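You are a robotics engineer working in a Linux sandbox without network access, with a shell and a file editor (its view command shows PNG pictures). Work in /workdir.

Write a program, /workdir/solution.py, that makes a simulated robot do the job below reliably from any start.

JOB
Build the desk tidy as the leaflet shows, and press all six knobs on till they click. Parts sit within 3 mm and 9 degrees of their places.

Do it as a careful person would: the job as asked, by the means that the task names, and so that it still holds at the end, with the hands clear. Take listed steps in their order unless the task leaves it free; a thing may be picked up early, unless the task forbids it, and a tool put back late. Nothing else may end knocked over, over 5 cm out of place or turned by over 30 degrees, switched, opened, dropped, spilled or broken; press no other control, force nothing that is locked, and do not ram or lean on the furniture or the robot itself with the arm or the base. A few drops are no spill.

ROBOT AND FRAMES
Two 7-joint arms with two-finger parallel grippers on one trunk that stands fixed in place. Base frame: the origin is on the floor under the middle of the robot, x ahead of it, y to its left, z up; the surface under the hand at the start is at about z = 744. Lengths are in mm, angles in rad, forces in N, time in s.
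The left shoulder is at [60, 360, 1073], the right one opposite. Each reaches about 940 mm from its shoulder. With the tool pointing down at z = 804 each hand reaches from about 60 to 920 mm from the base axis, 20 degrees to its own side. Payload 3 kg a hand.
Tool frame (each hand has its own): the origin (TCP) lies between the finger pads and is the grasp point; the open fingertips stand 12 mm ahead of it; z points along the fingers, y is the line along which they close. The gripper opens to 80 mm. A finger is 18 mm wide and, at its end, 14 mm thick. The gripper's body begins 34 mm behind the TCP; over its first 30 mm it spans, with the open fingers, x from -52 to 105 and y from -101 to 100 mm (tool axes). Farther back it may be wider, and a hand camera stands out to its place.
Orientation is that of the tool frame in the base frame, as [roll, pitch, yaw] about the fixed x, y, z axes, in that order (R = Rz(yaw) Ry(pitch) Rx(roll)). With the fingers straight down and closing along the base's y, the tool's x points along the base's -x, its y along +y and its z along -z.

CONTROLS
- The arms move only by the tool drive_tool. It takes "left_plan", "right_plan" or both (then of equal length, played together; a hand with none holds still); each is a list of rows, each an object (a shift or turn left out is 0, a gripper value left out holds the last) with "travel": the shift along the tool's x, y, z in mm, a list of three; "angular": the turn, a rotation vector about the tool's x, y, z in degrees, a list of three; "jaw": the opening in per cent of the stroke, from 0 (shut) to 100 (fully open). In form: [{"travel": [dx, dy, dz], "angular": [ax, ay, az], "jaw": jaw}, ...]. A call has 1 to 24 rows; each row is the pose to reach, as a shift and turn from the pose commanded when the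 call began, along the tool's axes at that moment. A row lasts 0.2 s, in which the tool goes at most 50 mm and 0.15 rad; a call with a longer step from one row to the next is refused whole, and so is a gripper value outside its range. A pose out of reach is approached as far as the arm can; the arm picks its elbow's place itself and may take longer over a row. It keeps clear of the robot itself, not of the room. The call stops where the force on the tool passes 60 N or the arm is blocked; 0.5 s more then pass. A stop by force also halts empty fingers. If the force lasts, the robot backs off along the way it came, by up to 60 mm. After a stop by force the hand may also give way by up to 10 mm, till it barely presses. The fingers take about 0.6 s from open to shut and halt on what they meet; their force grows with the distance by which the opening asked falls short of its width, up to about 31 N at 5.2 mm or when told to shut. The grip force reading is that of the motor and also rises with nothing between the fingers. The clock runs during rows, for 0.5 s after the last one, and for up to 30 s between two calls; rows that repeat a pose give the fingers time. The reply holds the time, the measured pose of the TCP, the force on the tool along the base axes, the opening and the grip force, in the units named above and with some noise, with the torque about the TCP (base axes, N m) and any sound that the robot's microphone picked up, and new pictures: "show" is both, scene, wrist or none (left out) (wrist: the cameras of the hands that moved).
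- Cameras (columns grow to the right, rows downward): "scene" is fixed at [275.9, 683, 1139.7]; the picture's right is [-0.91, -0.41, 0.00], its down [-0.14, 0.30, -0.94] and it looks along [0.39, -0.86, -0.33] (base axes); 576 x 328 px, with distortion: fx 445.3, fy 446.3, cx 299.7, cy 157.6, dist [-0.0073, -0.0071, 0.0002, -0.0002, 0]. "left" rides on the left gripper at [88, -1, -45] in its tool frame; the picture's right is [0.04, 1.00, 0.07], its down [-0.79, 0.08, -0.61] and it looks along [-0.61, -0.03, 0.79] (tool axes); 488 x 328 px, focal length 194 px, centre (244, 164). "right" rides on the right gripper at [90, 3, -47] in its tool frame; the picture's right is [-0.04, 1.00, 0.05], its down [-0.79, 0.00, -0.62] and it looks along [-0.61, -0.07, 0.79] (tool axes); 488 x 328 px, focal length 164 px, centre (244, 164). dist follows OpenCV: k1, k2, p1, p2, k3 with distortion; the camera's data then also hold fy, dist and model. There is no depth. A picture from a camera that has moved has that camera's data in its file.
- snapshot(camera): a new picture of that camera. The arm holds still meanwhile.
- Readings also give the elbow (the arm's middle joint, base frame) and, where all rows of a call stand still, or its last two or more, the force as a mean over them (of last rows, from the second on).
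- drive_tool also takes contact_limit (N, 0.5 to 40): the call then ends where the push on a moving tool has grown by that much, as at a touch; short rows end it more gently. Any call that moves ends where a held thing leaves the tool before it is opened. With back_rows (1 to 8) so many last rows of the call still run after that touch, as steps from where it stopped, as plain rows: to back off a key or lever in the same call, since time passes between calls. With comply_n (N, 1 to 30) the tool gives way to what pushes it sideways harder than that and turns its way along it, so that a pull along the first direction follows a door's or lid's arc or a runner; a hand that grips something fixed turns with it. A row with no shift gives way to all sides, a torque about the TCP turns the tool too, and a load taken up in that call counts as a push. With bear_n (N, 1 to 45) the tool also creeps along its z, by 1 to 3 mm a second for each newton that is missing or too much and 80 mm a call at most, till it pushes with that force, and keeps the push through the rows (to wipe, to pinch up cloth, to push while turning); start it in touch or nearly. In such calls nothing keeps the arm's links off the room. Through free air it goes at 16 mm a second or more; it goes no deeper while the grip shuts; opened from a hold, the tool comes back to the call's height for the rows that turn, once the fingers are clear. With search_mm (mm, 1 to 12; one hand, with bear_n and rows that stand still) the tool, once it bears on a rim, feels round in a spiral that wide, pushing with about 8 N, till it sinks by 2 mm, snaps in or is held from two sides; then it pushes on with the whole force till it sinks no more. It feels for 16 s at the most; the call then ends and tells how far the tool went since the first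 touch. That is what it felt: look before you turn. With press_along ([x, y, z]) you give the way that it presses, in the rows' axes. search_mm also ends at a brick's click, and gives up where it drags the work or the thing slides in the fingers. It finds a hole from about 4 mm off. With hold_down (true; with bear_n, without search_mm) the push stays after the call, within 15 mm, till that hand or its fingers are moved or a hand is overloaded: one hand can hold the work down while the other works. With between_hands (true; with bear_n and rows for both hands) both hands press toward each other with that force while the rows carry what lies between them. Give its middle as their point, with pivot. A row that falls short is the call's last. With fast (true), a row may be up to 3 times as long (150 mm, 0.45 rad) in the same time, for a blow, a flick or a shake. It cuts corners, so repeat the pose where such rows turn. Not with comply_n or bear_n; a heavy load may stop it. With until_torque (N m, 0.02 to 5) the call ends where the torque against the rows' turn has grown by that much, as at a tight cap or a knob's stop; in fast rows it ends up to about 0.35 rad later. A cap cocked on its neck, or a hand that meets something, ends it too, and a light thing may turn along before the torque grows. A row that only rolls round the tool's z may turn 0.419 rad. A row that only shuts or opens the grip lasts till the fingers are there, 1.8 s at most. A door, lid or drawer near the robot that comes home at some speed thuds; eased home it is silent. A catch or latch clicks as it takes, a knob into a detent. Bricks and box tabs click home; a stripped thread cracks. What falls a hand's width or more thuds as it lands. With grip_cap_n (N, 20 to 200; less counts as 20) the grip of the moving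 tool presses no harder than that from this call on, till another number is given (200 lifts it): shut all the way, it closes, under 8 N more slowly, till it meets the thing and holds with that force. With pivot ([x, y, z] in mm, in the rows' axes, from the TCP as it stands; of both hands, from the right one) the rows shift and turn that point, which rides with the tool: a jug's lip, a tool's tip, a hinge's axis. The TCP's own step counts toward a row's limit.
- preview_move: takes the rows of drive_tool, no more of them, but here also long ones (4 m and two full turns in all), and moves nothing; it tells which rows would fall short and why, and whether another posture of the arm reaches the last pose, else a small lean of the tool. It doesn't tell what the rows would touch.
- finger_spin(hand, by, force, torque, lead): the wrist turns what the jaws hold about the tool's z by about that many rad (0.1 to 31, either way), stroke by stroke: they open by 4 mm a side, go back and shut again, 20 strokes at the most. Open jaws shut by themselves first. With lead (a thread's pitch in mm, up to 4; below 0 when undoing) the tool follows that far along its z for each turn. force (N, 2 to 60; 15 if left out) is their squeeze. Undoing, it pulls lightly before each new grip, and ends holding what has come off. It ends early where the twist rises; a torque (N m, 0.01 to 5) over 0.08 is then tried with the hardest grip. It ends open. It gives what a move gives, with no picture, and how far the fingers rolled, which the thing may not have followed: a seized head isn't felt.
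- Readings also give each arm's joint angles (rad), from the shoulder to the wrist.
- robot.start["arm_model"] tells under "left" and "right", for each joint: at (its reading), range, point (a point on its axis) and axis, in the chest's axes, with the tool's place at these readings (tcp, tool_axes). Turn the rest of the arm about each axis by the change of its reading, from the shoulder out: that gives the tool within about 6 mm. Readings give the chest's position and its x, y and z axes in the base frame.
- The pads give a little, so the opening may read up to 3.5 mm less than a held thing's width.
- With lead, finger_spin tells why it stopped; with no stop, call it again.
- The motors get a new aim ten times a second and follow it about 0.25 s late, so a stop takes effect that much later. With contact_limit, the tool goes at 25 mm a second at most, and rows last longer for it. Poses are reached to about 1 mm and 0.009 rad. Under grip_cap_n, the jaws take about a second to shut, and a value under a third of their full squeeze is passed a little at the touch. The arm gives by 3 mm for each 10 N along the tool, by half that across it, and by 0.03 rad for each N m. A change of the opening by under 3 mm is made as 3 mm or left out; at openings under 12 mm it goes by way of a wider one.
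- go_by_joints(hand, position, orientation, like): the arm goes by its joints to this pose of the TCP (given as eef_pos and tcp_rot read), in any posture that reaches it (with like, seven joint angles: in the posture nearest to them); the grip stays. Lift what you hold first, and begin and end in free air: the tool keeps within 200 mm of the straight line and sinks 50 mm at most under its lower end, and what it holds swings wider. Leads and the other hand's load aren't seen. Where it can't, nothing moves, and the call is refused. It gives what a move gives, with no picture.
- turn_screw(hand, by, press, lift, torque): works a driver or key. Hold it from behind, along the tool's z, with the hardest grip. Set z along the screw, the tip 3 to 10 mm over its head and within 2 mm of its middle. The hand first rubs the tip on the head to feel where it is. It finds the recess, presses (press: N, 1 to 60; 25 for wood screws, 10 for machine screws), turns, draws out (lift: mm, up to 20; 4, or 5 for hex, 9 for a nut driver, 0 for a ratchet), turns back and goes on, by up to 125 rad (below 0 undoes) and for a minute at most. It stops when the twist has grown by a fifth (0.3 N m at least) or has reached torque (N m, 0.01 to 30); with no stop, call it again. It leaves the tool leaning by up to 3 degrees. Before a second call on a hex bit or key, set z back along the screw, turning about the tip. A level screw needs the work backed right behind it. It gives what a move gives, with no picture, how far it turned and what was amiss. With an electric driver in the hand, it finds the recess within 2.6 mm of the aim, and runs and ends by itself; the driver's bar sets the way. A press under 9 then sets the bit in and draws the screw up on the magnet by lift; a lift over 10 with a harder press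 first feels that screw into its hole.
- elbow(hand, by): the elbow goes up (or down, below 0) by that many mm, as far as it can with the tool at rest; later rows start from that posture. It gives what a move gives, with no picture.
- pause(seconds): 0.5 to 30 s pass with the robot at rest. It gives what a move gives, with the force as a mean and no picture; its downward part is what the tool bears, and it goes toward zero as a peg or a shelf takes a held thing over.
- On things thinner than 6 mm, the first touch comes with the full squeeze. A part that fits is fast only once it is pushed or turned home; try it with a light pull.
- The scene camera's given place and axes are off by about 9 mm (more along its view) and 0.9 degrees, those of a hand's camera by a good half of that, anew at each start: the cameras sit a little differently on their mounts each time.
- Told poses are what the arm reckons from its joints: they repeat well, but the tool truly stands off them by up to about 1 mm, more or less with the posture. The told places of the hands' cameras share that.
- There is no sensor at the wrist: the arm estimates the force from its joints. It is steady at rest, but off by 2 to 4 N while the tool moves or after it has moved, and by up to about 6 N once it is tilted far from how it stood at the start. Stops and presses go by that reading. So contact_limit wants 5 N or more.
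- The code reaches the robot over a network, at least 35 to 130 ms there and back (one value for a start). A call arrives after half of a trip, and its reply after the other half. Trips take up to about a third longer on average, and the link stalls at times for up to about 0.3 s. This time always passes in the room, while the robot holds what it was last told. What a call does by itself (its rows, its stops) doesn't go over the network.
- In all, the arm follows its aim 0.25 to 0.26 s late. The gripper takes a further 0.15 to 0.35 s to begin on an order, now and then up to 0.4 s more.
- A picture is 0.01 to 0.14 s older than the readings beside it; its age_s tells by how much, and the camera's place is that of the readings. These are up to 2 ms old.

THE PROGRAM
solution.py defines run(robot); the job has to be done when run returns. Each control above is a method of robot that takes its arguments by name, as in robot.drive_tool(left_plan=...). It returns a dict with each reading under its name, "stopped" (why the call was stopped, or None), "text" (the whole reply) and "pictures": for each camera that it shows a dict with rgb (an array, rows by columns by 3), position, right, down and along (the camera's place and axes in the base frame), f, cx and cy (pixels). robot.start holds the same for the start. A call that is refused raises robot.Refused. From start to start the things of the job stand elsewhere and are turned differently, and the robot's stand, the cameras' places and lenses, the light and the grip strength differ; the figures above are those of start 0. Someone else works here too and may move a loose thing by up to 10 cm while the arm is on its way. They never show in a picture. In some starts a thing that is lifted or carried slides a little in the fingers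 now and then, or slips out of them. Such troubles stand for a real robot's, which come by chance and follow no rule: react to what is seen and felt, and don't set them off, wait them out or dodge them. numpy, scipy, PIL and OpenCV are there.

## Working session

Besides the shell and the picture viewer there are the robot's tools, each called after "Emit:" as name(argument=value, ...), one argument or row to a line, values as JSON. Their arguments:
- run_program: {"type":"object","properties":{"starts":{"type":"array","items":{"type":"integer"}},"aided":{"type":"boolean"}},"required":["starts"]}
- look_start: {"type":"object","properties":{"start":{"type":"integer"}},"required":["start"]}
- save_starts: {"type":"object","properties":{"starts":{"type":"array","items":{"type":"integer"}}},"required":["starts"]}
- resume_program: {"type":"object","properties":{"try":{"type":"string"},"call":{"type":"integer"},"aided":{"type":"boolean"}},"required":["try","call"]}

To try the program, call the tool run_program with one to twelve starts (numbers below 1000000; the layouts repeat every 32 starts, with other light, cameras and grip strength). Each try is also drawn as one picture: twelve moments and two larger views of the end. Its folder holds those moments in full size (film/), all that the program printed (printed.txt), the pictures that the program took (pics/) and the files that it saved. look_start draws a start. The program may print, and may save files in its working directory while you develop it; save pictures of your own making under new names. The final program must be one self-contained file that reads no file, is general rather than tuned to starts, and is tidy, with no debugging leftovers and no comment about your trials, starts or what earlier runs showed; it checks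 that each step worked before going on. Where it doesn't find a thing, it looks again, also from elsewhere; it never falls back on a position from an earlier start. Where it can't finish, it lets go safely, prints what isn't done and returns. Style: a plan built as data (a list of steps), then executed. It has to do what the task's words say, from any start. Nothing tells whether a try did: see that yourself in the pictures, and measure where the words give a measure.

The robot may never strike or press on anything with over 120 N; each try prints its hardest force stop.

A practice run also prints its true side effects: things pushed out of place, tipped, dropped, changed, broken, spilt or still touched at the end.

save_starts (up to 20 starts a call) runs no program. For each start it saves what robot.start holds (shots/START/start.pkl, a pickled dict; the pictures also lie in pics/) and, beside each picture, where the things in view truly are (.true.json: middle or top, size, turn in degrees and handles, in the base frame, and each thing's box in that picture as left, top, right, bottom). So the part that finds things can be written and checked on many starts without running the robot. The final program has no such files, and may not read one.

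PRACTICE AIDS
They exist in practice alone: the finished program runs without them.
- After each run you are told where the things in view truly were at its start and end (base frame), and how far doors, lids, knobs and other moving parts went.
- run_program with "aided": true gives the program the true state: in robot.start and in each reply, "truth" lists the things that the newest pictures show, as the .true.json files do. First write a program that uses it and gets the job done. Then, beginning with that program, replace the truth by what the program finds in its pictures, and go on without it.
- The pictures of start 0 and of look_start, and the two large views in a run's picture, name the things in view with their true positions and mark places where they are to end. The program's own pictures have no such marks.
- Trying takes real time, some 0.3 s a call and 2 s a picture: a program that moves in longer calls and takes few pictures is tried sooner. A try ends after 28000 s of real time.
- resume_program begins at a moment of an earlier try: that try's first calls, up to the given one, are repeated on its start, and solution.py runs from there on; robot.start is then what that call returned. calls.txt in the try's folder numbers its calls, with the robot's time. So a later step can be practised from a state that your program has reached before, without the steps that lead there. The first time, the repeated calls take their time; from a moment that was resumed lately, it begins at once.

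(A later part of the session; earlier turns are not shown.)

```bash
cd /workdir && cat src/60_plan.py src/70_steps.py
```

```text
# ---------------------------------------------------------------- choosing grips and ways

HEADROOM = 128.0
STOPOVER_COST, EASY_COST = 4.0, 9.0


@dataclass(eq=False)
class Grip:
    """The tool's pose in a part's frame, and the part's width between the fingers."""
    tool: np.ndarray
    width: float
    cost: float


@dataclass(eq=False)
class Station:
    """A pose in which a part is taken or left.

    The part sits `depth` deep in what holds it there, the fingers open by `play` more than
    the part's width, and the part may be let go as high above the pose as one of `drops`.
    """
    pose: np.ndarray
    depth: float = 0.0
    play: float = 12.0
    drops: tuple = (0.0,)
    taken: bool = False
    final: bool = False

    @property
    def rise(self):
        return max(self.depth + 12, 22)


@dataclass(eq=False)
class Transfer:
    """One hand's move of a part, with the tool's poses in the frames of both stations."""
    part: Thing
    hand: str
    grip: Grip
    start: Station
    take: np.ndarray
    end: Station
    leave: np.ndarray
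    cost: float


def symmetries(kind):
    if kind == "post":
        return [turn(X, flip) @ turn(Z, a) for flip in (0, 180) for a in range(0, 360, 90)]
    return [turn(Z, a) for a in range(0, 360, {"knob": 15, "touch": 15, "yellow": 360}.get(kind, 180))]


def grips_for(kind, scale):
    """The ways to hold a part: from its top, with the tool tilted about the closing line."""
    def tilted(x, z, tilt, heading=0):
        return shift(x, 0, z) @ turn(Z, heading) @ turn(Y, tilt) @ DOWN

    def fingertip(lean):
        return 12 * abs(np.cos(np.radians(lean))) + 9 * abs(np.sin(np.radians(lean)))

    if kind == "touch":
        for tilt in range(-30, 31, 10):
            yield Grip(tilted(0, 0, tilt) @ shift(8 * np.sign(tilt), 0, -12), 0.0, abs(tilt) / 10)
    elif kind == "post":
        for depth, tilt, back in itertools.product((1, 7, 20, 36), range(-120, 121, 10), (0, 6)):
            if not back or (abs(tilt) > 20 and depth > 1):
                yield Grip(tilted(0, scale * POST_LENGTH / 2 - depth, tilt) @ shift(z=-back), scale * POST_WIDTH,
                           abs(tilt) / (40 if depth > 1 else 25) + abs(depth - 7) / 25 + back / 10)
        for tilt, bite in itertools.product((-90, 90), (4, 9)):
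            yield Grip(tilted(0, 0, tilt) @ shift(z=bite - 12 - scale * POST_WIDTH / 2), scale * POST_WIDTH, 20 / bite)
    elif kind == "knob":
        for tilt in range(-165, 166, 15):
            raised = np.sign(91 - abs(tilt)) * (fingertip(tilt) + 1.5 - scale * KNOB_HEIGHT / 2)
            yield Grip(tilted(0, raised, tilt), scale * KNOB_WIDTH, abs(tilt) / 30)
            yield Grip(tilted(0, 0, tilt) @ shift(z=-6), scale * KNOB_WIDTH, 1 + abs(tilt) / 60)
    else:
        ring = scale * np.array(PANEL_OUTLINES[kind], float)
        top, half = ring[ring[:, 1] > 20][::-1], ring[:, 0].max()
        for heading in (0, 180) if kind == "yellow" else (0,):
            for x, depth, tilt in itertools.product((0, -12, 12), (6, 2, -1), range(-40, 41, 10)):
                yield Grip(tilted(x, np.interp(x, *top.T) - depth, tilt, heading), scale * PANEL_THICKNESS,
                           abs(tilt) / 30 + abs(x) / 20 + (6 - depth) / 10)
            for depth, face, lean in itertools.product((8, 22), (1, -1), range(-20, 71, 10)):
                across = turn(Z, heading) @ shift(y=face * (fingertip(lean) + 0.9 - scale * PANEL_THICKNESS / 2))
                behind = 12 * np.sin(np.radians(lean)) - 9 * np.sign(lean) * np.cos(np.radians(lean))
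                yield Grip(across @ tilted(0, top[:, 1].min() - depth + behind, face * (90 - lean), 90), 2 * half,
                           3 + abs(lean - 20) / 30 + depth / 20)


def clamped(part, pose):
    """Where a part at this pose in the tool's frame comes to lie once the fingers have closed on it."""
    if part.kind == "knob":
        across = unit(cross(pose[:3, 2], cross(Y, pose[:3, 2])))
    else:
        nearest = abs(pose[1, :2]).argmax()
        across = pose[:3, nearest] * np.sign(pose[1, nearest])
    pose = motion((0, 0, 0), unit(cross(across, Y)) * np.radians(degrees_between(across, Y))) @ pose
    return shift(y=-pose[1, 3]) @ pose


def crowding(tools, boxes, obstacles):
    """For each pose, a cost that grows as the hand comes near the obstacles; infinite where it may touch."""
    room = gaps(moved_boxes(tools, boxes).reshape(-1, 5, 3), obstacles, 10).reshape(len(tools), len(boxes))
    fingers, body = (part.min(1) for part in np.split(room, [2 * len(FINGER.boxes)], 1))
    return np.where((fingers > 0.8) & (body > 2), (4 - fingers).clip(0) / 4 + 8 / body.clip(2), np.inf)


class Planner:
    """Finds poses and paths that the arms reach and in which the hands touch nothing."""

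    def __init__(self, scene, arms):
        self.scene, self.arms = scene, arms
        self.grips = {kind: [grip for grip in grips_for(kind, scene.scale) if self.fits_hand(kind, grip)]
                      for kind in STOCK}
        self.grips["touch"] = list(grips_for("touch", scene.scale))

    def fits_hand(self, kind, grip):
        return clearance(moved_boxes(grip.tool, WRIST), self.scene.shapes[kind].boxes) > 4

    def options(self, part, station, kind=None, grips=None):
        """For each hand and grip, the cost and the best pose of the tool at the station."""
        grips, obstacles = grips or self.grips[kind or part.kind], self.scene.obstacles(part)
        body = moved_boxes(station.pose, part.shape.boxes)
        obstacles = obstacles[gaps(obstacles, body, 280) < 280]
        widths = np.array([grip.width for grip in grips])
        tools = station.pose @ np.array(symmetries(kind or part.kind)) @ np.array([grip.tool for grip in grips])[:, None]
        tools, costs = np.array([tools, tools]), np.full((2, *tools.shape[:2]), np.inf)
        for hand, tool, cost in zip(HANDS, tools, costs):
            lean = degrees_between(tool[..., :3, 2], -Z)
            effort = np.maximum(*(posture(hand, shift(z=z) @ tool).strain for z in (0, station.rise)))
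            effort += np.where(lean < 72, np.square(lean / 50), np.inf)
            for width, drop in itertools.product(set(widths), station.drops):
                untried = (widths == width)[:, None] & (effort < np.inf) & (cost == np.inf)
                raised = shift(z=drop) @ tool[untried]
                extra = crowding(raised, self.arms.boxes(hand, width + station.play), obstacles)
                if station.taken:
                    extra[gaps(moved_boxes(raised, BETWEEN_PADS)[:, 0], body, 0) > -2.5] = np.inf
                cost[untried] = effort[untried] + drop / 4 + extra
                tool[untried & (cost < np.inf)] = raised[extra < np.inf]
        return costs.min(2), np.take_along_axis(tools, costs.argmin(2)[..., None, None, None], 2)[:, :, 0]

    def free_spots(self, part, spots, count):
        """Some of the spots, well apart, that have the most room and are nearest to the robot."""
        obstacles, chosen = self.scene.obstacles(part), []
        poles = np.array([box((-1, 1), (-1, 1), (2, 80), self.scene.place(*spot)) for spot in spots])
        room = gaps(poles, obstacles[(obstacles[:, 0] + extents(obstacles))[:, 2] > lowest(poles)], 70)
        for i in np.argsort(length(poles[:, 0, :2] - (450, 0)) / 8 - room):
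            if room[i] > 26 and all(length(np.subtract(spots[i], other)) > 70 for other in chosen):
                chosen.append(spots[i])
        return chosen[:count]

    def slot_depth(self, part, pose):
        racked = part.kind in PANEL_OUTLINES and self.scene.slot_of(pose) is not None
        return self.scene.scale * (RACK_TOP - RACK_FLOOR) * racked

    def stopovers(self, part):
        """Free places where the part can be set down to be taken in another way."""
        place = self.scene.place
        spots = self.free_spots(part, [(x, y, 0) for x in range(-105, 106, 21) for y in range(-290, 291, 20)], 4)
        if part.kind == "post":
            poses = [place(x, y, POST_LENGTH / 2, a) for x, y, _ in spots for a in (0, 30, 60)]
            poses += [place(x, y, POST_WIDTH / 2, a) @ turn(Y, 90) for x, y, _ in spots for a in (0, 90)]
        elif part.kind == "knob":
            poses = [place(x, y, KNOB_HEIGHT / 2) for x, y, _ in spots]
            spots = spots[:1] + self.free_spots(part, [(x, y, RACK_TOP) for x, y in RACK_SLOTS], 3)
            poses += [place(x, y, z + KNOB_WIDTH / 2, a) @ turn(Y, 90) for x, y, z in spots for a in (90, -90)]
        else:
            headings = (90, -90) if part.kind == "yellow" else (90,)
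            poses = [place(x, y, RACK_FLOOR, a) for x, y in RACK_SLOTS for a in headings]
            poses += [place(x, y, PANEL_THICKNESS / 2, a) @ turn(X, face) @ shift(z=-30)
                      for x, y, _ in spots[:2] for a in range(0, 360, 90) for face in headings]
        stops = [Station(pose, self.slot_depth(part, pose), drops=(0, 2, 4)) for pose in poses]
        others = self.scene.obstacles(part, self.scene.mat, self.scene.table)
        return [stop for stop in stops if clearance(moved_boxes(stop.pose, part.shape.boxes), others) > 12
                and (stop.depth or clearance(moved_boxes(stop.pose, part.shape.boxes), self.scene.mat.boxes) > -2)]

    def cheapest(self, part, stations, options):
        """The first transfer on the cheapest way from the first station to the last, or None."""
        grips = self.grips[part.kind]
        costs = np.array([cost for cost, _ in options])
        legs = costs[:, None] + costs[None] + [grip.cost for grip in grips] + STOPOVER_COST
        leg = legs.min((2, 3))
        remaining = np.r_[np.full(len(stations) - 1, np.inf), 0]
        for _ in range(2):
            remaining[1:] = np.minimum(remaining, (leg + remaining).min(1))[1:]
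        total = leg[0] + remaining
        end = total.argmin()
        if total[end] == np.inf:
            return None
        h, g = np.unravel_index(legs[0, end].argmin(), costs.shape[1:])
        take, leave = (inverse(stations[i].pose) @ options[i][1][h, g] for i in (0, end))
        return Transfer(part, HANDS[h], grips[g], stations[0], take, stations[end], leave, total[end] - STOPOVER_COST)

    def urgency(self, part):
        """Lower for parts near the tidy's back, which it shuts off as it grows; for panels, near its front."""
        return length(part.middle - self.scene.place(-100 if part.kind in PANEL_OUTLINES else 170, 0, 0)[:3, 3])

    def choose(self, parts, goal):
        """The next transfer that brings one of these parts toward the goal."""
        at_goal, found = self.options(parts[0], goal), []
        for play, part in itertools.product((14, 6), sorted(parts, key=self.urgency)):
            start = Station(self.scene.as_gripped(part), self.slot_depth(part, part.pose), play, (0, 1.5, 3, 5), taken=True)
            at_start = self.options(part, start)
            transfer = self.cheapest(part, [start, goal], [at_start, at_goal])
            if at_start[0].min() < np.inf and not (transfer and transfer.cost < EASY_COST):
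                stops = self.stopovers(part)
                options = [at_start, *(self.options(part, stop) for stop in stops), at_goal]
                transfer = self.cheapest(part, [start, *stops, goal], options)
            found += [transfer] if transfer else []
            if transfer and transfer.cost < 3 * EASY_COST:
                break
        if not found:
            raise Trouble("no hand gets at it")
        return min(found, key=lambda transfer: transfer.cost - transfer.start.play / 3)

    def divert(self, transfer, in_hand):
        """Gives the transfer a free place as its end, where the part can be left as it now sits in the hand."""
        grip, h = Grip(inverse(in_hand), transfer.grip.width, 0), HANDS.index(transfer.hand)
        stops = self.stopovers(transfer.part) + [Station(transfer.start.pose, transfer.start.depth, 6, (0, 3, 6, 12))]
        options = [self.options(transfer.part, stop, grips=[grip]) for stop in stops]
        costs = np.array([cost[h, 0] for cost, _ in options])
        costs[-1] += EASY_COST
        if costs.min() == np.inf:
            raise Trouble("there is no place to leave it")
        transfer.grip, transfer.end = grip, stops[costs.argmin()]
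        transfer.leave = inverse(transfer.end.pose) @ options[costs.argmin()][1][h, 0]

    def touch(self, part):
        """The hand and the pose in which the shut fingers' tips rest on the part's top."""
        top = shift(*part.position[:2], (part.boxes[:, 0] + extents(part.boxes))[1:3, 2].min())
        costs, tools = self.options(part, Station(top, play=0), "touch")
        costs = costs + [grip.cost for grip in self.grips["touch"]]
        if costs.min() == np.inf:
            raise Trouble("no hand gets at its top")
        best = np.unravel_index(costs.argmin(), costs.shape)
        return HANDS[best[0]], tools[best]

    def aloft(self, hand, tool, boxes, headroom=HEADROOM):
        """The nearest pose in which these boxes, in the tool's frame, pass over the kit and by the leaflet."""
        leaflet = self.scene.leaflet
        tool = shift(z=max(0, self.scene.kit[2, 3] + headroom - lowest(moved_boxes(tool, boxes)))) @ tool
        for _ in range(3):
            tool = shift(*leaflet.pose[:3, 2] * (15 - clearance(moved_boxes(tool, boxes), leaflet.boxes, 15))) @ tool
        return within_reach(hand, tool)

    def descent(self, hand, goal, start=None):
        """Waypoints that lead down to the goal from the start, or from where the tool is."""
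        height = (self.arms.aim(hand) if start is None else start)[2, 3] - goal[2, 3]
        return [within_reach(hand, shift(z=z) @ goal) for z in np.arange(15, height - 10, 35)[::-1]] + [goal]

    def path(self, hand, goal, boxes):
        """Waypoints that go up, across and down to the goal."""
        start = self.arms.aim(hand)
        first, last = self.aloft(hand, start, boxes), self.aloft(hand, goal, boxes)
        across = [self.aloft(hand, tool, boxes) for tool in sweep(hand, first, last)]
        return self.descent(hand, start, first)[-2::-1] + [first, first, *across, last] + self.descent(hand, goal, last)


# ---------------------------------------------------------------- the plan


@dataclass
class Step:
    """A part and its seat, in the kit's nominal coordinates; it enters `depth` above the seat."""
    name: str
    kind: str
    seat: tuple
    heading: float
    depth: float


BACK, FRONT = BASE_X + PITCH / 2, BASE_X - PITCH / 2
POST_TOP = BASE_TOP + POST_LENGTH
CORNERS = {"back middle": (BACK, 0), "back left": (BACK, PITCH), "back right": (BACK, -PITCH),
           "front middle": (FRONT, 0), "front right": (FRONT, -PITCH), "front left": (FRONT, PITCH)}
PLAN = [
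    *(Step(f"{name} post", "post", (x, y, BASE_TOP + POST_LENGTH / 2), 0, ROD_TIP - BASE_TOP)
      for name, (x, y) in CORNERS.items()),
    Step("left teal back panel", "teal", (BACK, PITCH / 2, BASE_TOP), 90, POST_LENGTH),
    Step("right teal back panel", "teal", (BACK, -PITCH / 2, BASE_TOP), 90, POST_LENGTH),
    Step("left yellow side panel", "yellow", (BASE_X, PITCH, BASE_TOP), 0, POST_LENGTH),
    Step("right yellow side panel", "yellow", (BASE_X, -PITCH, BASE_TOP), 0, POST_LENGTH),
    Step("purple divider", "purple", (BASE_X, -PITCH / 2, BASE_TOP - TAB), 90, TAB),
    Step("orange middle panel", "orange", (BASE_X, 0, BASE_TOP), 0, POST_LENGTH),
    Step("left pink front panel", "pink", (FRONT, PITCH / 2, BASE_TOP), 90, POST_LENGTH),
    Step("right pink front panel", "pink", (FRONT, -PITCH / 2, BASE_TOP), 90, POST_LENGTH),
    *(Step(f"{name} knob", "knob", (x, y, POST_TOP + KNOB_HEIGHT / 2), 0, ROD_TIP - POST_TOP)
      for name, (x, y) in CORNERS.items()),
]
```

```bash
cd /workdir && cat src/80_build.py; cat t_common.py t_main.py mk.sh
```

```text
# ---------------------------------------------------------------- moving and looking

# Poses from which the left hand looks over its half of the kit, and at one spot: x, y, height, heading and dip.
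SURVEY = [(-90, 290, 165, 60, 20), (-130, 300, 165, 0, 20), (-20, 330, 165, -50, 20), (140, 310, 165, 0, 10),
          (130, 270, 160, -150, 10), (120, 90, 150, -170, 10), (20, 70, 140, -170, 0), (20, 70, 140, -85, 0),
          (20, 70, 140, 0, 0), (20, 70, 140, 60, 0), (10, 90, 150, 55, 35), (-120, 90, 160, 0, 35),
          (-90, 130, 150, -100, 35), (110, 170, 160, -20, 5), (-40, 200, 260, 0, 10)]
CLOSE_LOOK = [(30, 0, 150, -150, 5), (0, 40, 150, -75, 10), (-40, 0, 160, 0, 10), (0, -40, 150, 60, 10),
              (50, 0, 210, 0, 10)]
ON_THE_SPOT = (2, 2, 0.1, 0.002, 0.002, 0.1)
IN_THE_SLOT = (0.25, 0.5, 0.05, 0.04, 0.001, 0.01)
IN_ITS_CORNERS = (0.5, 0.5, 0.01, 1e-4, 1e-4, 0.005)


def viewpoints(hand, frame, stations):
    for x, y, z, heading, dip in stations:
        pose = frame @ shift(x, y * SIDE[hand], z) @ turn(Z, heading * SIDE[hand]) @ turn(Y, dip) @ DOWN
        pose = within_reach(hand, pose, 700)
        if posture(hand, pose).strain < np.inf:
            yield pose


def carry(things, change):
    for thing in things:
        thing.pose = change @ thing.pose


class Mover:
    """Moves one hand at a time over the kit and keeps the scene up to date."""

    def __init__(self, robot):
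        self.arms = Arms(robot)
        self.scene = self.planner = self.transfer = None
        self.hand = HANDS[0]
        self.held = self.in_hand = self.last_seen = None

    @property
    def aim(self):
        return self.arms.aim(self.hand)

    def survey(self):
        """Finds the kit, calibrates the cameras on it, and locates every part."""
        arms = self.arms
        views = [arms.look(hand) for hand in HANDS]
        for hand in sorted(HANDS, key=lambda hand: SIDE[hand] * arms.pose(hand)[1, 3]):
            overview = shift(540, 230 * SIDE[hand], 1030) @ turn(Y, 15) @ DOWN
            arms.drive(hand, sweep(hand, arms.aim(hand), overview), settle=2)
        views += [arms.look(hand) for hand in HANDS]
        rough = rough_kit(views)[0]
        for self.hand in HANDS:
            hand, idle = self.hand, OTHER[self.hand]
            arms.drive(idle, sweep(idle, arms.aim(idle), REST[idle]), settle=0)
            for pose in viewpoints(hand, rough, SURVEY):
                arms.drive(hand, sweep(hand, self.aim, pose), settle=2)
                views.append(arms.look(hand))
        scene = self.scene = Scene(views, *calibrate(views, rough))
        for view in views:
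            view.move(inverse(register(view, scene.mat, scene.others())))
        fit_thing(scene.base, views, [scene.mat], IN_ITS_CORNERS)
        scene.find_racked_panels(views)
        scene.find_loose("post", views)
        scene.find_loose("knob", views)
        self.planner = Planner(scene, arms)
        self.search(STOCK)
        return views

    def search(self, kinds, hints=()):
        """Looks for the missing parts of these kinds: first where one was last seen, then everywhere."""
        scene, views = self.scene, []
        tours = [(hand, scene.kit, SURVEY) for hand in (self.hand, OTHER[self.hand])]
        if self.last_seen is not None:
            hands = sorted(HANDS, key=lambda hand: length(SHOULDER[hand] - self.last_seen))
            tours = [(hands[0], shift(*self.last_seen[:2], scene.kit[2, 3]), CLOSE_LOOK)]
            tours += [(hand, scene.kit, SURVEY) for hand in hands]
        for hand, frame, stations in tours:
            if any(scene.missing(kind) for kind in kinds):
                self.use(hand)
                self.travel(self.aloft(self.aim), gap=STROKE)
                for pose in viewpoints(hand, frame, stations):
                    self.travel(self.aloft(pose))
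                    views.append(self.observe())
                for view in views:
                    view.move(inverse(register(view, scene.mat, scene.others())))
                scene.forget_moved(views)
                for kind in filter(scene.missing, STOCK):
                    scene.find_loose(kind, views, hints if kind in kinds else ())
        self.last_seen = None

    def lose(self, part, what_happened):
        """Forgets where the part is, so that it will be looked for."""
        self.scene.parts.remove(part)
        self.held, self.last_seen = None, part.middle
        raise Trouble(f"the {part.kind} part {what_happened}")

    def use(self, hand):
        """Makes this the working hand; the other one goes out of its way."""
        if self.arms.twisted(self.hand):
            self.travel(within_reach(self.hand, shift(z=50) @ self.aloft(self.aim), 640), settle=0)
            self.arms.untwist(self.hand)
        if hand != self.hand:
            self.travel(REST[self.hand], settle=0)
            self.hand = hand

    def drive(self, waypoints, **options):
        stopped = self.arms.drive(self.hand, waypoints, **options)
        if self.held:
            self.held.pose = self.arms.pose(self.hand) @ self.in_hand
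            if self.arms.gap(self.hand) < 1.5 or stopped and "left the" in stopped:
                self.lose(self.held, "slipped out of the fingers")
        return stopped

    def rise(self, height, step=ROW_TRAVEL, settle=0):
        self.drive([within_reach(self.hand, shift(z=height) @ self.aim, FULL_STRETCH + 3)], step=step, settle=settle)

    def load(self, gap=None):
        """The boxes of the working hand and of what it holds, in the tool's frame."""
        boxes = self.arms.boxes(self.hand, gap or self.arms.gap(self.hand))
        return np.vstack([boxes, moved_boxes(self.in_hand, self.held.shape.boxes)]) if self.held else boxes

    def aloft(self, tool, headroom=HEADROOM):
        return self.planner.aloft(self.hand, tool, self.load(), headroom)

    def travel(self, goal, gap=None, settle=2):
        stopped = self.drive(self.planner.path(self.hand, goal, self.load(gap)), settle=settle)
        if stopped:
            raise Trouble(f"the arm stopped on its way ({stopped})")
        if gap is not None:
            self.arms.set_gap(self.hand, gap)

    def observe(self, tidy=False):
        """A picture from the working hand, which tells exactly where that hand, the mat and, if asked, the tidy are."""
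        scene, view = self.scene, self.arms.look(self.hand)
        stations = [self.transfer.start, self.transfer.end] if self.transfer else []
        carry(scene.on_mat(self.held) + stations, register(view, scene.mat, scene.others()))
        self.arms.set_pose(self.hand, view.tool)
        if self.held:
            self.held.pose = view.tool @ self.in_hand
        if tidy:
            before = scene.base.pose
            fit_thing(scene.base, [view], scene.others(), IN_ITS_CORNERS)
            carry(scene.built_in() + [station for station in stations if station.final], scene.base.pose @ inverse(before))
        return view

    def refit(self, part, view, sigmas=ON_THE_SPOT):
        """Corrects the part's pose by the view; a panel in a rack may lean either way."""
        slot = self.scene.slot_of(part.pose) if part.kind in PANEL_OUTLINES else None
        if slot is None:
            return fit_thing(part, [view], self.scene.others(), sigmas, frame=shift(*part.position))
        leans = [slot @ turn(X, lean) for lean in (0, 2.5, -2.5)]
        return fit_from(leans, part, [view], self.scene.others(), IN_THE_SLOT)


# ---------------------------------------------------------------- doing the steps

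ATTEMPTS = 10
PROBES = [(0, 0), (-0.8, 0), (0.8, 0), (0, 0.8), (0, -0.8), (-1.6, 0), (1.6, 0)]
SLIPS = sorted(itertools.product((-5, 0, 5), (-5, 0, 5), range(-48, 49, 6)), key=length)
FULL_PRESS, LIGHT_PRESS = 47.0, 12.0
TOLERANCE = 3.0


class Builder(Mover):
    """Carries out the plan's steps and checks each of them."""

    def __init__(self, robot):
        super().__init__(robot)
        self.misses = self.clicks_due = 0

    def pick(self):
        """Takes the transfer's part after a close look at it, and lifts it."""
        scene, transfer = self.scene, self.transfer
        part, start, width = transfer.part, transfer.start, transfer.grip.width
        self.use(transfer.hand)
        self.travel(self.aloft(shift(-55 * (start.depth > 0), 0, 40) @ start.pose @ transfer.take), width + start.play)
        for height in (start.rise, 0):
            fit = self.refit(part, self.observe())
            if fit.count > 12 and fit.agreement < 0.55:
                self.lose(part, "is not where it was")
            start.pose = scene.as_gripped(part)
            tool = shift(z=height) @ start.pose @ transfer.take
            if (self.drive(self.planner.path(self.hand, tool, self.load()), settle=2) if height
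                    else self.drive([tool], step=5, contact_limit=10)):
                self.lose(part, "cannot be reached: the hand met something")
        gap = self.arms.set_gap(self.hand, 0)
        if abs(gap - width + 1) > 2:
            self.arms.set_gap(self.hand, max(gap, width) + start.play)
            self.lose(part, f"is not in the fingers, which closed to {gap:.1f} mm")
        self.held, self.in_hand = part, clamped(part, inverse(self.arms.pose(self.hand)) @ start.pose)
        self.rise(16, step=6)

    def find_in_hand(self, views):
        """Fits the held part wherever it may have slid or swung to between the fingers."""
        tool = views[0].tool
        guesses = [tool @ shift(x, 0, z) @ turn(Y, angle) @ self.in_hand for x, z, angle in SLIPS]
        return fit_from(guesses, self.held, views, self.scene.others(), (2, 0.2, 2, 0.003, 0.05, 0.005), tool)

    def check_hold(self, view):
        """Measures how the part sits in the fingers."""
        fit = fit_thing(self.held, [view], self.scene.others(), (0.5, 0.2, 0.5, 0.003, 0.01, 0.005), frame=view.tool)
        seen = self.held.pose
        if fit.agreement < 0.65 and self.find_in_hand([view]).agreement > 0.85:
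            raise Trouble("it has slid in the fingers")
        self.held.pose, self.in_hand = seen, inverse(view.tool) @ seen
        return fit

    def inspect(self):
        """Shows the held part to the other hand's camera and measures how it sits in the fingers."""
        arms, idle = self.arms, OTHER[self.hand]
        self.travel(shift(430, -40 * SIDE[idle], 1010) @ DOWN)
        facing = shift(430, 150 * SIDE[idle], 1010) @ turn(Z, -90 * SIDE[idle]) @ turn(Y, -30) @ DOWN
        arms.drive(idle, sweep(idle, arms.aim(idle), facing), gap=STROKE, settle=2)
        views = [arms.look(self.hand), arms.look(idle)]
        arms.drive(idle, sweep(idle, arms.aim(idle), REST[idle]))
        if self.find_in_hand(views).agreement > 0.5:
            self.in_hand = inverse(views[0].tool) @ self.held.pose

    def foot(self, pose):
        """The middle of the held part's lower end, were the part at this pose."""
        return np.r_[pose[:2, 3], lowest(moved_boxes(pose, self.held.shape.boxes))]

    def steer(self, goal, heights):
        """Sinks the held part to these heights over the goal, centring its foot; returns how far that is off."""
        for height in heights:
            miss = self.foot(goal) + height * Z - self.foot(self.held.pose)
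            if self.drive([shift(*miss * (0.8, 0.8, 1)) @ self.aim], step=5, settle=0, contact_limit=8):
                break
        return length((self.foot(goal) - self.foot(self.held.pose))[:2])

    def lower(self, goal, height, force, step=5):
        """Sinks the held part to this height over the goal or till it meets something; returns what is missing."""
        self.drive([shift(z=goal[2, 3] + height - self.held.position[2]) @ self.aim],
                   step=step, settle=0, contact_limit=force)
        return self.held.position[2] - goal[2, 3] - height

    def between_grooves(self, seat, view):
        """A panel's seat, moved to where the grooves of its two posts truly are."""
        mouths = []
        for side in (-1, 1):
            rod = moved(seat, (side * self.scene.scale * PITCH / 2, 0, 0))
            post = min(self.scene.built_in("post"), key=lambda post: length(post.position - rod))
            self.refit(post, view, (0.5, 0.5, 0.05, 0.001, 0.001, 0.05))
            axes = np.r_[post.pose[:3, :2].T, -post.pose[:3, :2].T]
            mouths.append(post.position + 9 * axes[np.argmin(side * axes @ seat[:3, 0])])
        (x0, y0, _), (x1, y1, _) = moved(inverse(seat), mouths)
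        return seat @ shift((x0 + x1) / 2, (y0 + y1) / 2) @ turn(Z, np.degrees((y1 - y0) / (x1 - x0)))

    def line_up(self, station, attitude):
        """Looks at the held part and its seat, turns the part to match, and returns the seat."""
        view = self.observe(station.final)
        self.check_hold(view)
        seat = station.pose @ attitude
        if station.final and self.held.kind in GROOVED:
            seat = self.between_grooves(seat, view)
        twist = np.r_[0, 0, 0, difference(seat, self.held.pose)[3:]]
        if length(twist) > 0.012:
            self.drive([nudged(self.aim, twist)])
        return seat

    def enter(self, seat, depth):
        """Feels for the opening that lies this high over the seat. A miss may swing a panel in the fingers."""
        probes, step = PROBES, 2
        if self.held.kind in PANEL_OUTLINES:
            probes, step = np.roll(PROBES, -max(0, self.misses - 1), 0)[:3], 1
        for offset in probes:
            if self.steer(seat @ shift(*offset), depth + np.array([7, 4.5, 3, 1.5])) > TOLERANCE:
                raise Trouble("it cannot be brought over its place")
            if not depth or self.lower(seat, max(depth - 18, depth / 2), 6, step) < 1.5:
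                return
        self.misses += 1
        raise Trouble("it does not go in")

    def put(self):
        """Brings the held part over the transfer's end, feeds it in, and returns its pose there."""
        station, tool = self.transfer.end, self.transfer.leave
        attitude = min(symmetries(self.held.kind), key=lambda same: length(difference(same, tool @ self.in_hand)[3:]))
        drop = length((tool @ inverse(self.transfer.grip.tool))[:3, 3])
        self.travel(self.aloft(station.pose @ attitude @ inverse(self.in_hand), self.scene.scale * ROD_TIP + 11))
        seat = self.line_up(station, attitude)
        if self.held.position[2] - seat[2, 3] > station.depth + 30:
            self.steer(seat, (self.held.position[2] - seat[2, 3] - 10, station.rise))
            seat = self.line_up(station, attitude)
        self.enter(seat, station.depth)
        if self.lower(seat, drop - 1, 8) > 6 and self.lower(seat, drop - 1, 16) > 10:
            self.rise(seat[2, 3] + station.depth - self.held.position[2], step=8)
            raise Trouble("it jams on its way down")
        return seat

    def let_go(self, pose):
        """Opens the fingers on the held part, which is to come to rest at this pose, and rises off it."""
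        self.arms.set_gap(self.hand, self.arms.gap(self.hand) + self.transfer.end.play)
        self.held.pose, self.held = pose, None
        self.rise(20, step=10)

    def put_aside(self):
        """Leaves the held part on a free place, to be taken anew."""
        self.rise(15, step=6)
        self.inspect()
        self.planner.divert(self.transfer, self.in_hand)
        self.let_go(self.put())

    @property
    def clicked(self):
        return self.arms.clicks >= self.clicks_due

    def push(self, force):
        """Pushes down harder and harder, till a click is heard or this force is reached, then just bears on."""
        start, unloaded, clicks = self.aim, self.arms.force(self.hand), self.arms.clicks
        while self.arms.clicks <= clicks and start[2, 3] - self.aim[2, 3] < 45:
            felt = self.arms.force(self.hand) - unloaded
            deeper = shift(*0.1 * felt[:2], -np.clip((force + 4 - felt[2]) / 4, 1, 6))
            if felt[2] > force or self.drive([deeper @ self.aim]):
                break
        self.drive([shift(z=self.arms.pose(self.hand)[2, 3] - start[2, 3] - 3.5) @ start], step=5)

    def press_top(self, part, force):
        """Presses on the part's top with the tips of the shut fingers."""
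        hand, tool = self.planner.touch(part)
        self.use(hand)
        self.travel(self.aloft(shift(z=15) @ tool), gap=0)
        self.observe()
        self.drive([shift(z=-3) @ tool], step=4, contact_limit=8)
        self.push(force)
        self.rise(25)

    def look_at_seat(self, part, seat):
        """Looks from the side at a part that was put on its seat, and measures how it sits."""
        above = self.aloft(shift(z=20) @ self.aim)
        if part.kind in PANEL_OUTLINES:
            turned = (within_reach(self.hand, nudged(above, np.r_[0, 0, 0, angle * Z])) for angle in (-1, 1))
            above = self.aloft(min(turned, key=lambda pose: (posture(self.hand, pose).strain, pose[0, 0])))
        self.travel(above)
        sigmas = (0.5, 0.5, 1.5, 0.005, 0.005, 0.1 if part.kind == "post" else 0.01)
        fit = fit_from([shift(z=height) @ seat for height in range(0, 22, 3)], part, [self.observe(tidy=True)],
                       self.scene.others(), sigmas, enough=0.6)
        if fit.count < 8:
            part.pose = seat
        elif fit.agreement < 0.6:
            self.lose(part, "is not on its seat")

    def press_home(self, part, seat):
        """Presses a knob that has not clicked, or another part that stands proud, and checks the result."""
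        part.built_in = True
        if part.kind == "knob":
            for knob in sorted([part] + self.scene.built_in("knob"), key=lambda knob: knob is not part):
                if not self.clicked:
                    self.press_top(knob, FULL_PRESS)
            part.built_in = self.clicked
        elif part.position[2] - seat[2, 3] > 2:
            self.press_top(part, LIGHT_PRESS)
            self.look_at_seat(part, seat)
            part.built_in = part.position[2] - seat[2, 3] < TOLERANCE
        if not part.built_in:
            raise Trouble("it does not go home")

    def build_in(self):
        """Puts the held part on its seat, presses it home and checks that it sits there."""
        part, self.clicks_due = self.held, self.arms.clicks + 1
        seat = self.put()
        if part.kind == "knob" and not self.clicked:
            self.push(FULL_PRESS)
        self.let_go(seat)
        if part.kind != "knob" or not self.clicked:
            self.look_at_seat(part, seat)
        self.press_home(part, seat)

    def station(self, step):
        scene = self.scene
        seat = scene.base.pose @ inverse(scene.kit) @ scene.place(*step.seat, step.heading)
        drops = {"knob": (0,), "purple": (0, 3)}.get(step.kind, (0, 5, 10))
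        return Station(seat, scene.scale * step.depth, 6, drops, final=True)

    def fallen_in(self, step):
        """A loose part that stands on this step's seat, with the pose in which it would be home, or None."""
        seat = self.station(step).pose
        for part, same in itertools.product(self.scene.loose(step.kind), symmetries(step.kind)):
            if (abs(difference(part.pose, seat @ same)) < (TOLERANCE, TOLERANCE, 15, 0.15, 0.15, 0.15)).all():
                return part, seat @ same
        return None

    def advance(self, step):
        """Moves a part for this step onto its seat, or toward it; returns whether it has arrived."""
        scene = self.scene
        if self.held:
            self.put_aside()
        if self.last_seen is not None or not scene.loose(step.kind):
            self.search([step.kind], [self.station(step).pose])
            if self.fallen_in(step):
                self.press_home(*self.fallen_in(step))
                return True
        if not scene.loose(step.kind):
            raise Impasse("no part for it is to be seen")
        self.transfer = self.planner.choose(scene.loose(step.kind), self.station(step))
        self.pick()
        if self.transfer.end.final:
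            self.build_in()
        else:
            self.let_go(self.put())
        return self.transfer.end.final

    def do(self, step):
        self.misses, self.clicks_due = 0, self.arms.clicks + 1
        for _ in range(ATTEMPTS):
            try:
                if self.advance(step):
                    return
            except Trouble as trouble:
                print(f"{step.name}: {trouble}")
        raise Impasse("it failed too often")

    def withdraw(self):
        """Lets go of what is held and takes the hands clear."""
        self.use(self.hand)
        self.travel(REST[self.hand])


import pickle,time
np.set_printoptions(precision=2,suppress=True,linewidth=200)
def d6(a,b):
    d=difference(a,b); d[3:]=np.degrees(d[3:]); return d
def pack(v): return dict(hand=v.hand,tool=v.tool,told=v.told,inner=v.inner,rgb=v.rgb.astype('u1'),gap=getattr(v,'gap',80),err=v.lens.error)
def save_state(b,name):
    S=b.scene
    pickle.dump(dict(kit=S.kit,scale=S.scale,base=S.base.pose,leaf=(S.leaflet.pose,S.leaflet.shape.boxes[0]),parts=[(p.kind,p.pose,p.built_in) for p in S.parts],lens={h:b.arms.lens[h].error for h in HANDS},mount=b.arms.mount,hand=b.hand,command=b.arms.command,bias=b.arms.bias),open(name,'wb'))
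LOG=[]
class Proxy:
    def __init__(s,r,n=0): s.r=r; s.n=n; s.start=r.start; s.Refused=r.Refused; s.truth=r.start.get('truth')
    def __getattr__(s,k):
        def f(**a):
            s.n+=1; o=getattr(s.r,k)(**a); s.truth=o.get('truth') or s.truth
            LOG.append((s.n,k,{q:o[q] for q in o if q=='t' or q.startswith(('left_','right_'))}))
            x={q:o[q] for q in o if not q.startswith(('left_','right_','chest','left joints','right joints','stopped in')) and q not in('t','text','pictures','truth') and o[q]}
            if x: print('    #%d'%s.n,str(x).replace('the force on the tool changed by as much as was asked; the commanded pose now lies on the row\'s line, as far along as the tool got','contact')[:300])
            return o
        return f
def load_state(b,name):
    d=pickle.load(open(name,'rb')); g=globals(); keep=g['find_leaflet']; lp=d['leaf']
    g['find_leaflet']=lambda v,t:Thing('leaflet',block(*np.c_[lp[1][0]-lp[1][4],lp[1][0]+lp[1][4]]),lp[0]); S=b.scene=Scene([],d['kit'],d['scale']); g['find_leaflet']=keep
    S.base.pose=d['base']; S.parts=[Thing(k,S.shapes[k],p,bi) for k,p,bi in d['parts']]
    for h in HANDS: b.arms.lens[h].error=d['lens'][h]
    b.arms.mount,b.hand,b.arms.bias=d['mount'],d['hand'],d['bias']; b.arms.command=d.get('command',b.arms.command); b.arms.doubt={h:covariance(.5,.002 if 'command' in d else .008) for h in HANDS}; b.planner=Planner(S,b.arms)
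def tdesc(S,T):
    L=inverse(S.kit)@T; return '%s lean%d hd%d'%((L[:3,3]/S.scale).round().astype(int).tolist(),degrees_between(L[:3,2],-Z)*(1 if L[2,0]<0 else -1),np.degrees(np.arctan2(-L[0,1],L[1,1])))
VIEWS=[]
def wrap(cls,name,after,before=None):
    if not hasattr(cls,name): return
    f=getattr(cls,name)
    def g(s,*a,**k):
        c=before(s,*a,**k) if before else None; r=f(s,*a,**k)
        if after: after(s,c,r,*a,**k)
        return r
    setattr(cls,name,g)
_fe=fit_edges; FITS=[]
def fit_edges(*a):
    f=_fe(*a)
    if len(a[2])==9: FITS.append(f)
    return f
def keep(b,v):
    v.gap=b.arms.gap(v.hand); VIEWS.append((b.arms.robot.n,pack(v),[(p.kind,p.pose,p.built_in,p is b.held) for p in b.scene.parts],b.arms.robot.truth))
def _obs(b,c,v,*a,**k):
    d=d6(b.scene.kit,c)[[0,1,5]]; f=max(FITS,key=lambda f:f.agreement)
    if FITS[0].agreement<.8 or abs(d*[1,1,4]).max()>1.5: print('  #%d kit %.2f %.2f/%d'%(b.arms.robot.n,FITS[0].agreement,f.agreement,f.count),d)
    keep(b,v)
wrap(Builder,'observe',_obs,lambda b,*a,**k:(FITS.clear(),b.scene.kit)[1])
wrap(Builder,'refit',lambda b,c,f,p,*a,**k:print('  #%d refit'%b.arms.robot.n,p.kind,'%.2f/%d'%(f.agreement,f.count),d6(p.pose,c)[[0,1,2,5]]),lambda b,p,*a,**k:p.pose)
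_ff=fit_from; LASTFIT=[None]
def fit_from(*a,**k):
    LASTFIT[0]=_ff(*a,**k); return LASTFIT[0]
wrap(Builder,'look_at_seat',lambda b,c,r,p,s:print('  #%d refit seat %.2f/%d'%(b.arms.robot.n,LASTFIT[0].agreement,LASTFIT[0].count),d6(p.pose,s)[[0,1,2,5]]))
wrap(Builder,'check_hold',lambda b,c,f,*a,**k:print('  #%d hold %.2f/%d'%(b.arms.robot.n,f.agreement,f.count),d6(b.in_hand,c)),lambda b,*a,**k:b.in_hand)
def _fih(b,c,f,V):
    print('  #%d WIDE%d %.2f/%d'%(b.arms.robot.n,len(V),f.agreement,f.count),d6(inverse(V[0].tool)@b.held.pose@inverse(b.in_hand),np.eye(4)))
    if len(V)>1: [keep(b,v) for v in V]
wrap(Builder,'find_in_hand',_fih)
wrap(Builder,'steer',lambda b,c,r,g,h:print('  steer',(b.foot(b.held.pose)-b.foot(g))@g[:3,:3],d6(b.held.pose,g)[3:]))
wrap(Builder,'lower',lambda b,c,r,g,h,*a,**k:print('  lower',round(r,1),round(h,1),(b.foot(b.held.pose)-b.foot(g))@g[:3,:3],b.arms.force(b.hand)))
def _true(b,c,f,v):
    T=b.arms.robot.truth; p=b.held
    if not T: return
    S=np.vstack(p.shape.solids); mid=(S.min(0)+S.max(0))/2; pose=v.tool@c; m=moved(pose,mid)
    t=min(T,key=lambda t:length(t['centre']-m)); d=t['centre']-m; tilt=degrees_between(pose[:3,2],Z); tilt=min(tilt,180-tilt)
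    if p.kind in t['name'] and length(d)<25 and (length(d)>1.9 or abs(min(t['tilt'],180-t['tilt'])-tilt)>1.9): print('  SLID',p.kind,'true-believed in tool axes',d@v.tool[:3,:3],'tilt',t['tilt'],round(tilt),'after fit',(t['centre']-moved(p.pose,mid))@v.tool[:3,:3])
wrap(Builder,'check_hold',_true,lambda b,*a,**k:b.in_hand)
def _pick(b):
    t=b.transfer; print(' pick',t.hand,round(t.cost,1),tdesc(b.scene,t.start.pose@t.take),'->',tdesc(b.scene,t.end.pose@t.leave),'' if t.end.final else 'STOPOVER','t=%d'%b.arms.reading['t'])
wrap(Builder,'pick',None,_pick)
wrap(Planner,'divert',lambda P,c,r,t,i:print(' DIVERT',tdesc(P.scene,t.end.pose@t.leave)))
wrap(Builder,'push',lambda b,c,r,f:print('  push',b.clicked,max([o.get(b.hand+'_ft_force',[0,0,0]) for n,k,o in LOG[c:]],key=lambda f:f[2])),lambda b,f:len(LOG))
def _srch(b,c,r,k,*a):
    if b.scene.log[c:] or any(map(b.scene.missing,STOCK)): print(' searched #%d missing'%b.arms.robot.n,[k for k in STOCK if b.scene.missing(k)],[(a,round(float(s),2),round(float(g),2)) for a,s,g in b.scene.log[c:] if s<1 or g>.5][:12])
wrap(Builder,'search',_srch,lambda b,*a:len(b.scene.log))
wrap(Builder,'press_top',None,lambda b,p,f:print(' PRESS_TOP',p.kind))
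def _track(A,c,r,h,sent,doubt):
    d=d6(A.command[h],sent); LOG[-1][2]['miss']=d6(A.told_pose(h),sent); LOG[-1][2]['fix']=d; LOG[-1][2]['hand']=h; LOG[-1][2]['stop']=np.any(doubt)
wrap(Arms,'track',_track)
RESUME=None; LAST=20
def run(robot):
    r=Proxy(robot); b=Builder(r); first=0
    try:
        if RESUME: load_state(b,RESUME); first,r.n=map(int,RESUME[:-4].split('_')[-2:])
        else:
            V=b.survey(); print('scale',b.scene.scale,'kit',b.scene.kit[:3,3],{k:b.scene.missing(k) for k in STOCK if b.scene.missing(k)})
            pickle.dump(([pack(v) for v in V],r.truth),open('sv.pkl','wb'))
        for i,st in list(enumerate(PLAN))[first:LAST]:
            save_state(b,'state_%d_%d.pkl'%(i,r.n)); print('STEP',i,st.name,'call',r.n); b.do(st)
        save_state(b,'state_%d_%d.pkl'%(LAST,r.n)); b.withdraw(); print('ALL DONE')
    except (Trouble,Impasse) as e: print('TROUBLE',e)
    finally: pickle.dump(VIEWS,open('views.pkl','wb')); pickle.dump(LOG,open('log.pkl','wb'))
    print(' '*2500)
#!/bin/bash
# mk.sh [state file to resume from] [LAST]
cd /workdir
if [ -n "$1" ] && [ "$1" != - ]; then R="'$(realpath $1)'"; else R=None; fi
sed -i "1s#.*#RESUME=$R; LAST=${2:-20}#" t_main.py; python build.py t_common.py t_main.py; python -m pyflakes solution.py 2>/dev/null | head; python -c "import solution"
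```

```bash
cd /workdir && ls runs | tail -12 && grep -n "STEP 8" -A60 runs/019_start141/printed.txt | cut -c1-170 | head -90
```

```text
016_start134
017_start129
017_start138
017_start141
017_start147
018_start128
018_start130
018_start141
018_start155
019_start128
019_start130
019_start141
105:STEP 8 left yellow side panel call 308
106- pick right 1.7 [-90, 190, 55] lean0 hd90 -> [49, 70, 64] lean0 hd0  t=510
107-  #311 refit yellow 0.93/74 [ 0.48 -0.01 -0.   -0.94]
108-  #313 refit yellow 0.93/38 [-0.11 -0.01  0.    0.48]
109-  #318 hold 0.81/32 [-0.15 -0.05 -0.16  0.09 -0.05 -0.07]
110-  #318 refit post 0.95/113 [-0.39 -0.28 -0.   -0.77]
111-  #318 refit post 0.97/87 [ 0.22 -0.35  0.    1.11]
112-  steer [-0.72  0.51 76.78] [ 0.11 -0.05  0.02]
113-    #323 {'stopped': "stopped in row 9 (right hand): contact"}
114-  lower 15.6 57.3 [-0.05  0.76 72.8 ] [ 0.5 -1.3  0.1]
115-  steer [ 0.05  0.05 77.47] [-0.07  0.05 -0.49]
116-    #328 {'stopped': "stopped in row 9 (right hand): contact"}
117-  lower 14.9 57.3 [-0.63  0.24 72.17] [ 1.  -1.6  0.5]
118-  steer [-0.23  0.23 76.07] [-0.07  0.05 -0.49]
119-    #333 {'stopped': "stopped in row 8 (right hand): contact"}
120-  lower 16.6 57.3 [ 0.59 -0.1  73.76] [ 1.2 -1.8  0.8]
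121-left yellow side panel: it does not go in
122-  #339 WIDE2 0.87/121 [-3.48  0.08 -1.82  0.   -0.32  0.27]
123- DIVERT [-90, 186, 54] lean0 hd90
124-  #341 hold 0.94/31 [-0.23 -0.39  0.16  0.1  -0.17 -0.17]
125-  steer [-0.29 -0.33 24.15] [ 0.06 -0.21  0.02]
126-  #344 hold 1.00/30 [-0.12 -0.1  -0.03  0.03 -0.05  0.03]
127-  steer [ 0.22 -0.24 14.6 ] [ 0.06 -0.23  0.02]
128-  lower -1.3 6.1 [ 0.22 -0.14  4.8 ] [ 1.  -2.7 -1.1]
129-  lower 1.2 -1.0 [ 0.03 -0.13  0.2 ] [ 0.5 -1.6  0.3]
130- pick right 1.7 [-90, 190, 55] lean0 hd90 -> [50, 70, 64] lean0 hd0  t=573
131-  #355 refit yellow 0.92/74 [-0.07 -0.03 -0.   -0.29]
132-  #357 refit yellow 0.99/38 [-0.08  0.01  0.    0.35]
133-  #362 hold 0.88/32 [-0.23 -0.3  -0.04  0.07 -0.05 -0.15]
134-  #362 refit post 0.95/108 [-0.07  0.07  0.    1.01]
135-  #362 refit post 0.99/88 [ 0.6  -0.06  0.01  0.37]
136-  steer [ 0.17 -0.43 76.61] [-0.02  0.16  0.53]
137-    #367 {'stopped': "stopped in row 8 (right hand): contact"}
138-  lower 16.4 57.3 [-0.4  -0.08 73.61] [ 0.9 -1.6 -0.5]
139-  steer [ 0.39  0.42 77.04] [-0.01  0.11  0.64]
140-    #372 {'stopped': "stopped in row 9 (right hand): contact"}
141-  lower 16.3 57.3 [-0.66  0.44 73.51] [ 0.1 -0.3 -0.5]
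142-  steer [-0.4  -0.75 76.44] [-0.01  0.11  0.53]
143-    #377 {'stopped': "stopped in row 8 (right hand): contact"}
144-  lower 16.5 57.3 [ 0.66  0.05 73.76] [ 0.  -0.3  0.4]
145-left yellow side panel: it does not go in
146-  #383 WIDE2 0.89/121 [-4.05 -0.1  -2.11  0.03 -0.46  0.13]
147- DIVERT [-90, 185, 53] lean0 hd89
148-  #385 hold 0.96/30 [-0.07  0.12 -0.34  0.04  0.08  0.05]
149-  steer [ 0.04  0.04 24.71] [-0.08 -0.11  0.15]
150-  #388 hold 0.90/30 [-0.13 -0.17 -0.03  0.04 -0.02 -0.04]
151-  steer [ 0.63 -0.35 13.35] [-0.08 -0.12  0.19]
152-  lower 0.3 6.1 [-0.57 -0.42  6.45] [-0.5 -2.  -0.6]
153-  lower 1.4 -1.0 [-0.08 -0.57  0.28] [-0.4 -1.3  2.8]
154- pick right 1.7 [-90, 190, 55] lean0 hd90 -> [50, 70, 64] lean0 hd0  t=635
155-  #399 refit yellow 0.92/74 [-0.15 -0.06 -0.   -0.23]
156-  #401 refit yellow 0.95/38 [0.05 0.01 0.   0.32]
157-  #406 hold 0.88/32 [-0.31 -0.35 -0.06  0.09 -0.09 -0.17]
158-  #406 refit post 0.98/113 [ 0.02 -0.04  0.   -0.53]
159-  #406 refit post 1.00/88 [ 0.1   0.01  0.   -0.22]
160-  steer [ 0.73  0.07 77.49] [ 0.1  -0.03 -0.16]
161-    #411 {'stopped': "stopped in row 8 (right hand): contact"}
162-  lower 16.0 57.3 [-1.07 -0.06 73.25] [ 0.  -2.4  0.1]
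163-  steer [ 0.34  0.07 76.19] [ 0.1  -0.03 -0.16]
164-    #416 {'stopped': "stopped in row 7 (right hand): contact"}
165-  lower 17.3 57.3 [ 1.3   0.18 74.46] [ 0.1 -1.2 -0.2]
```

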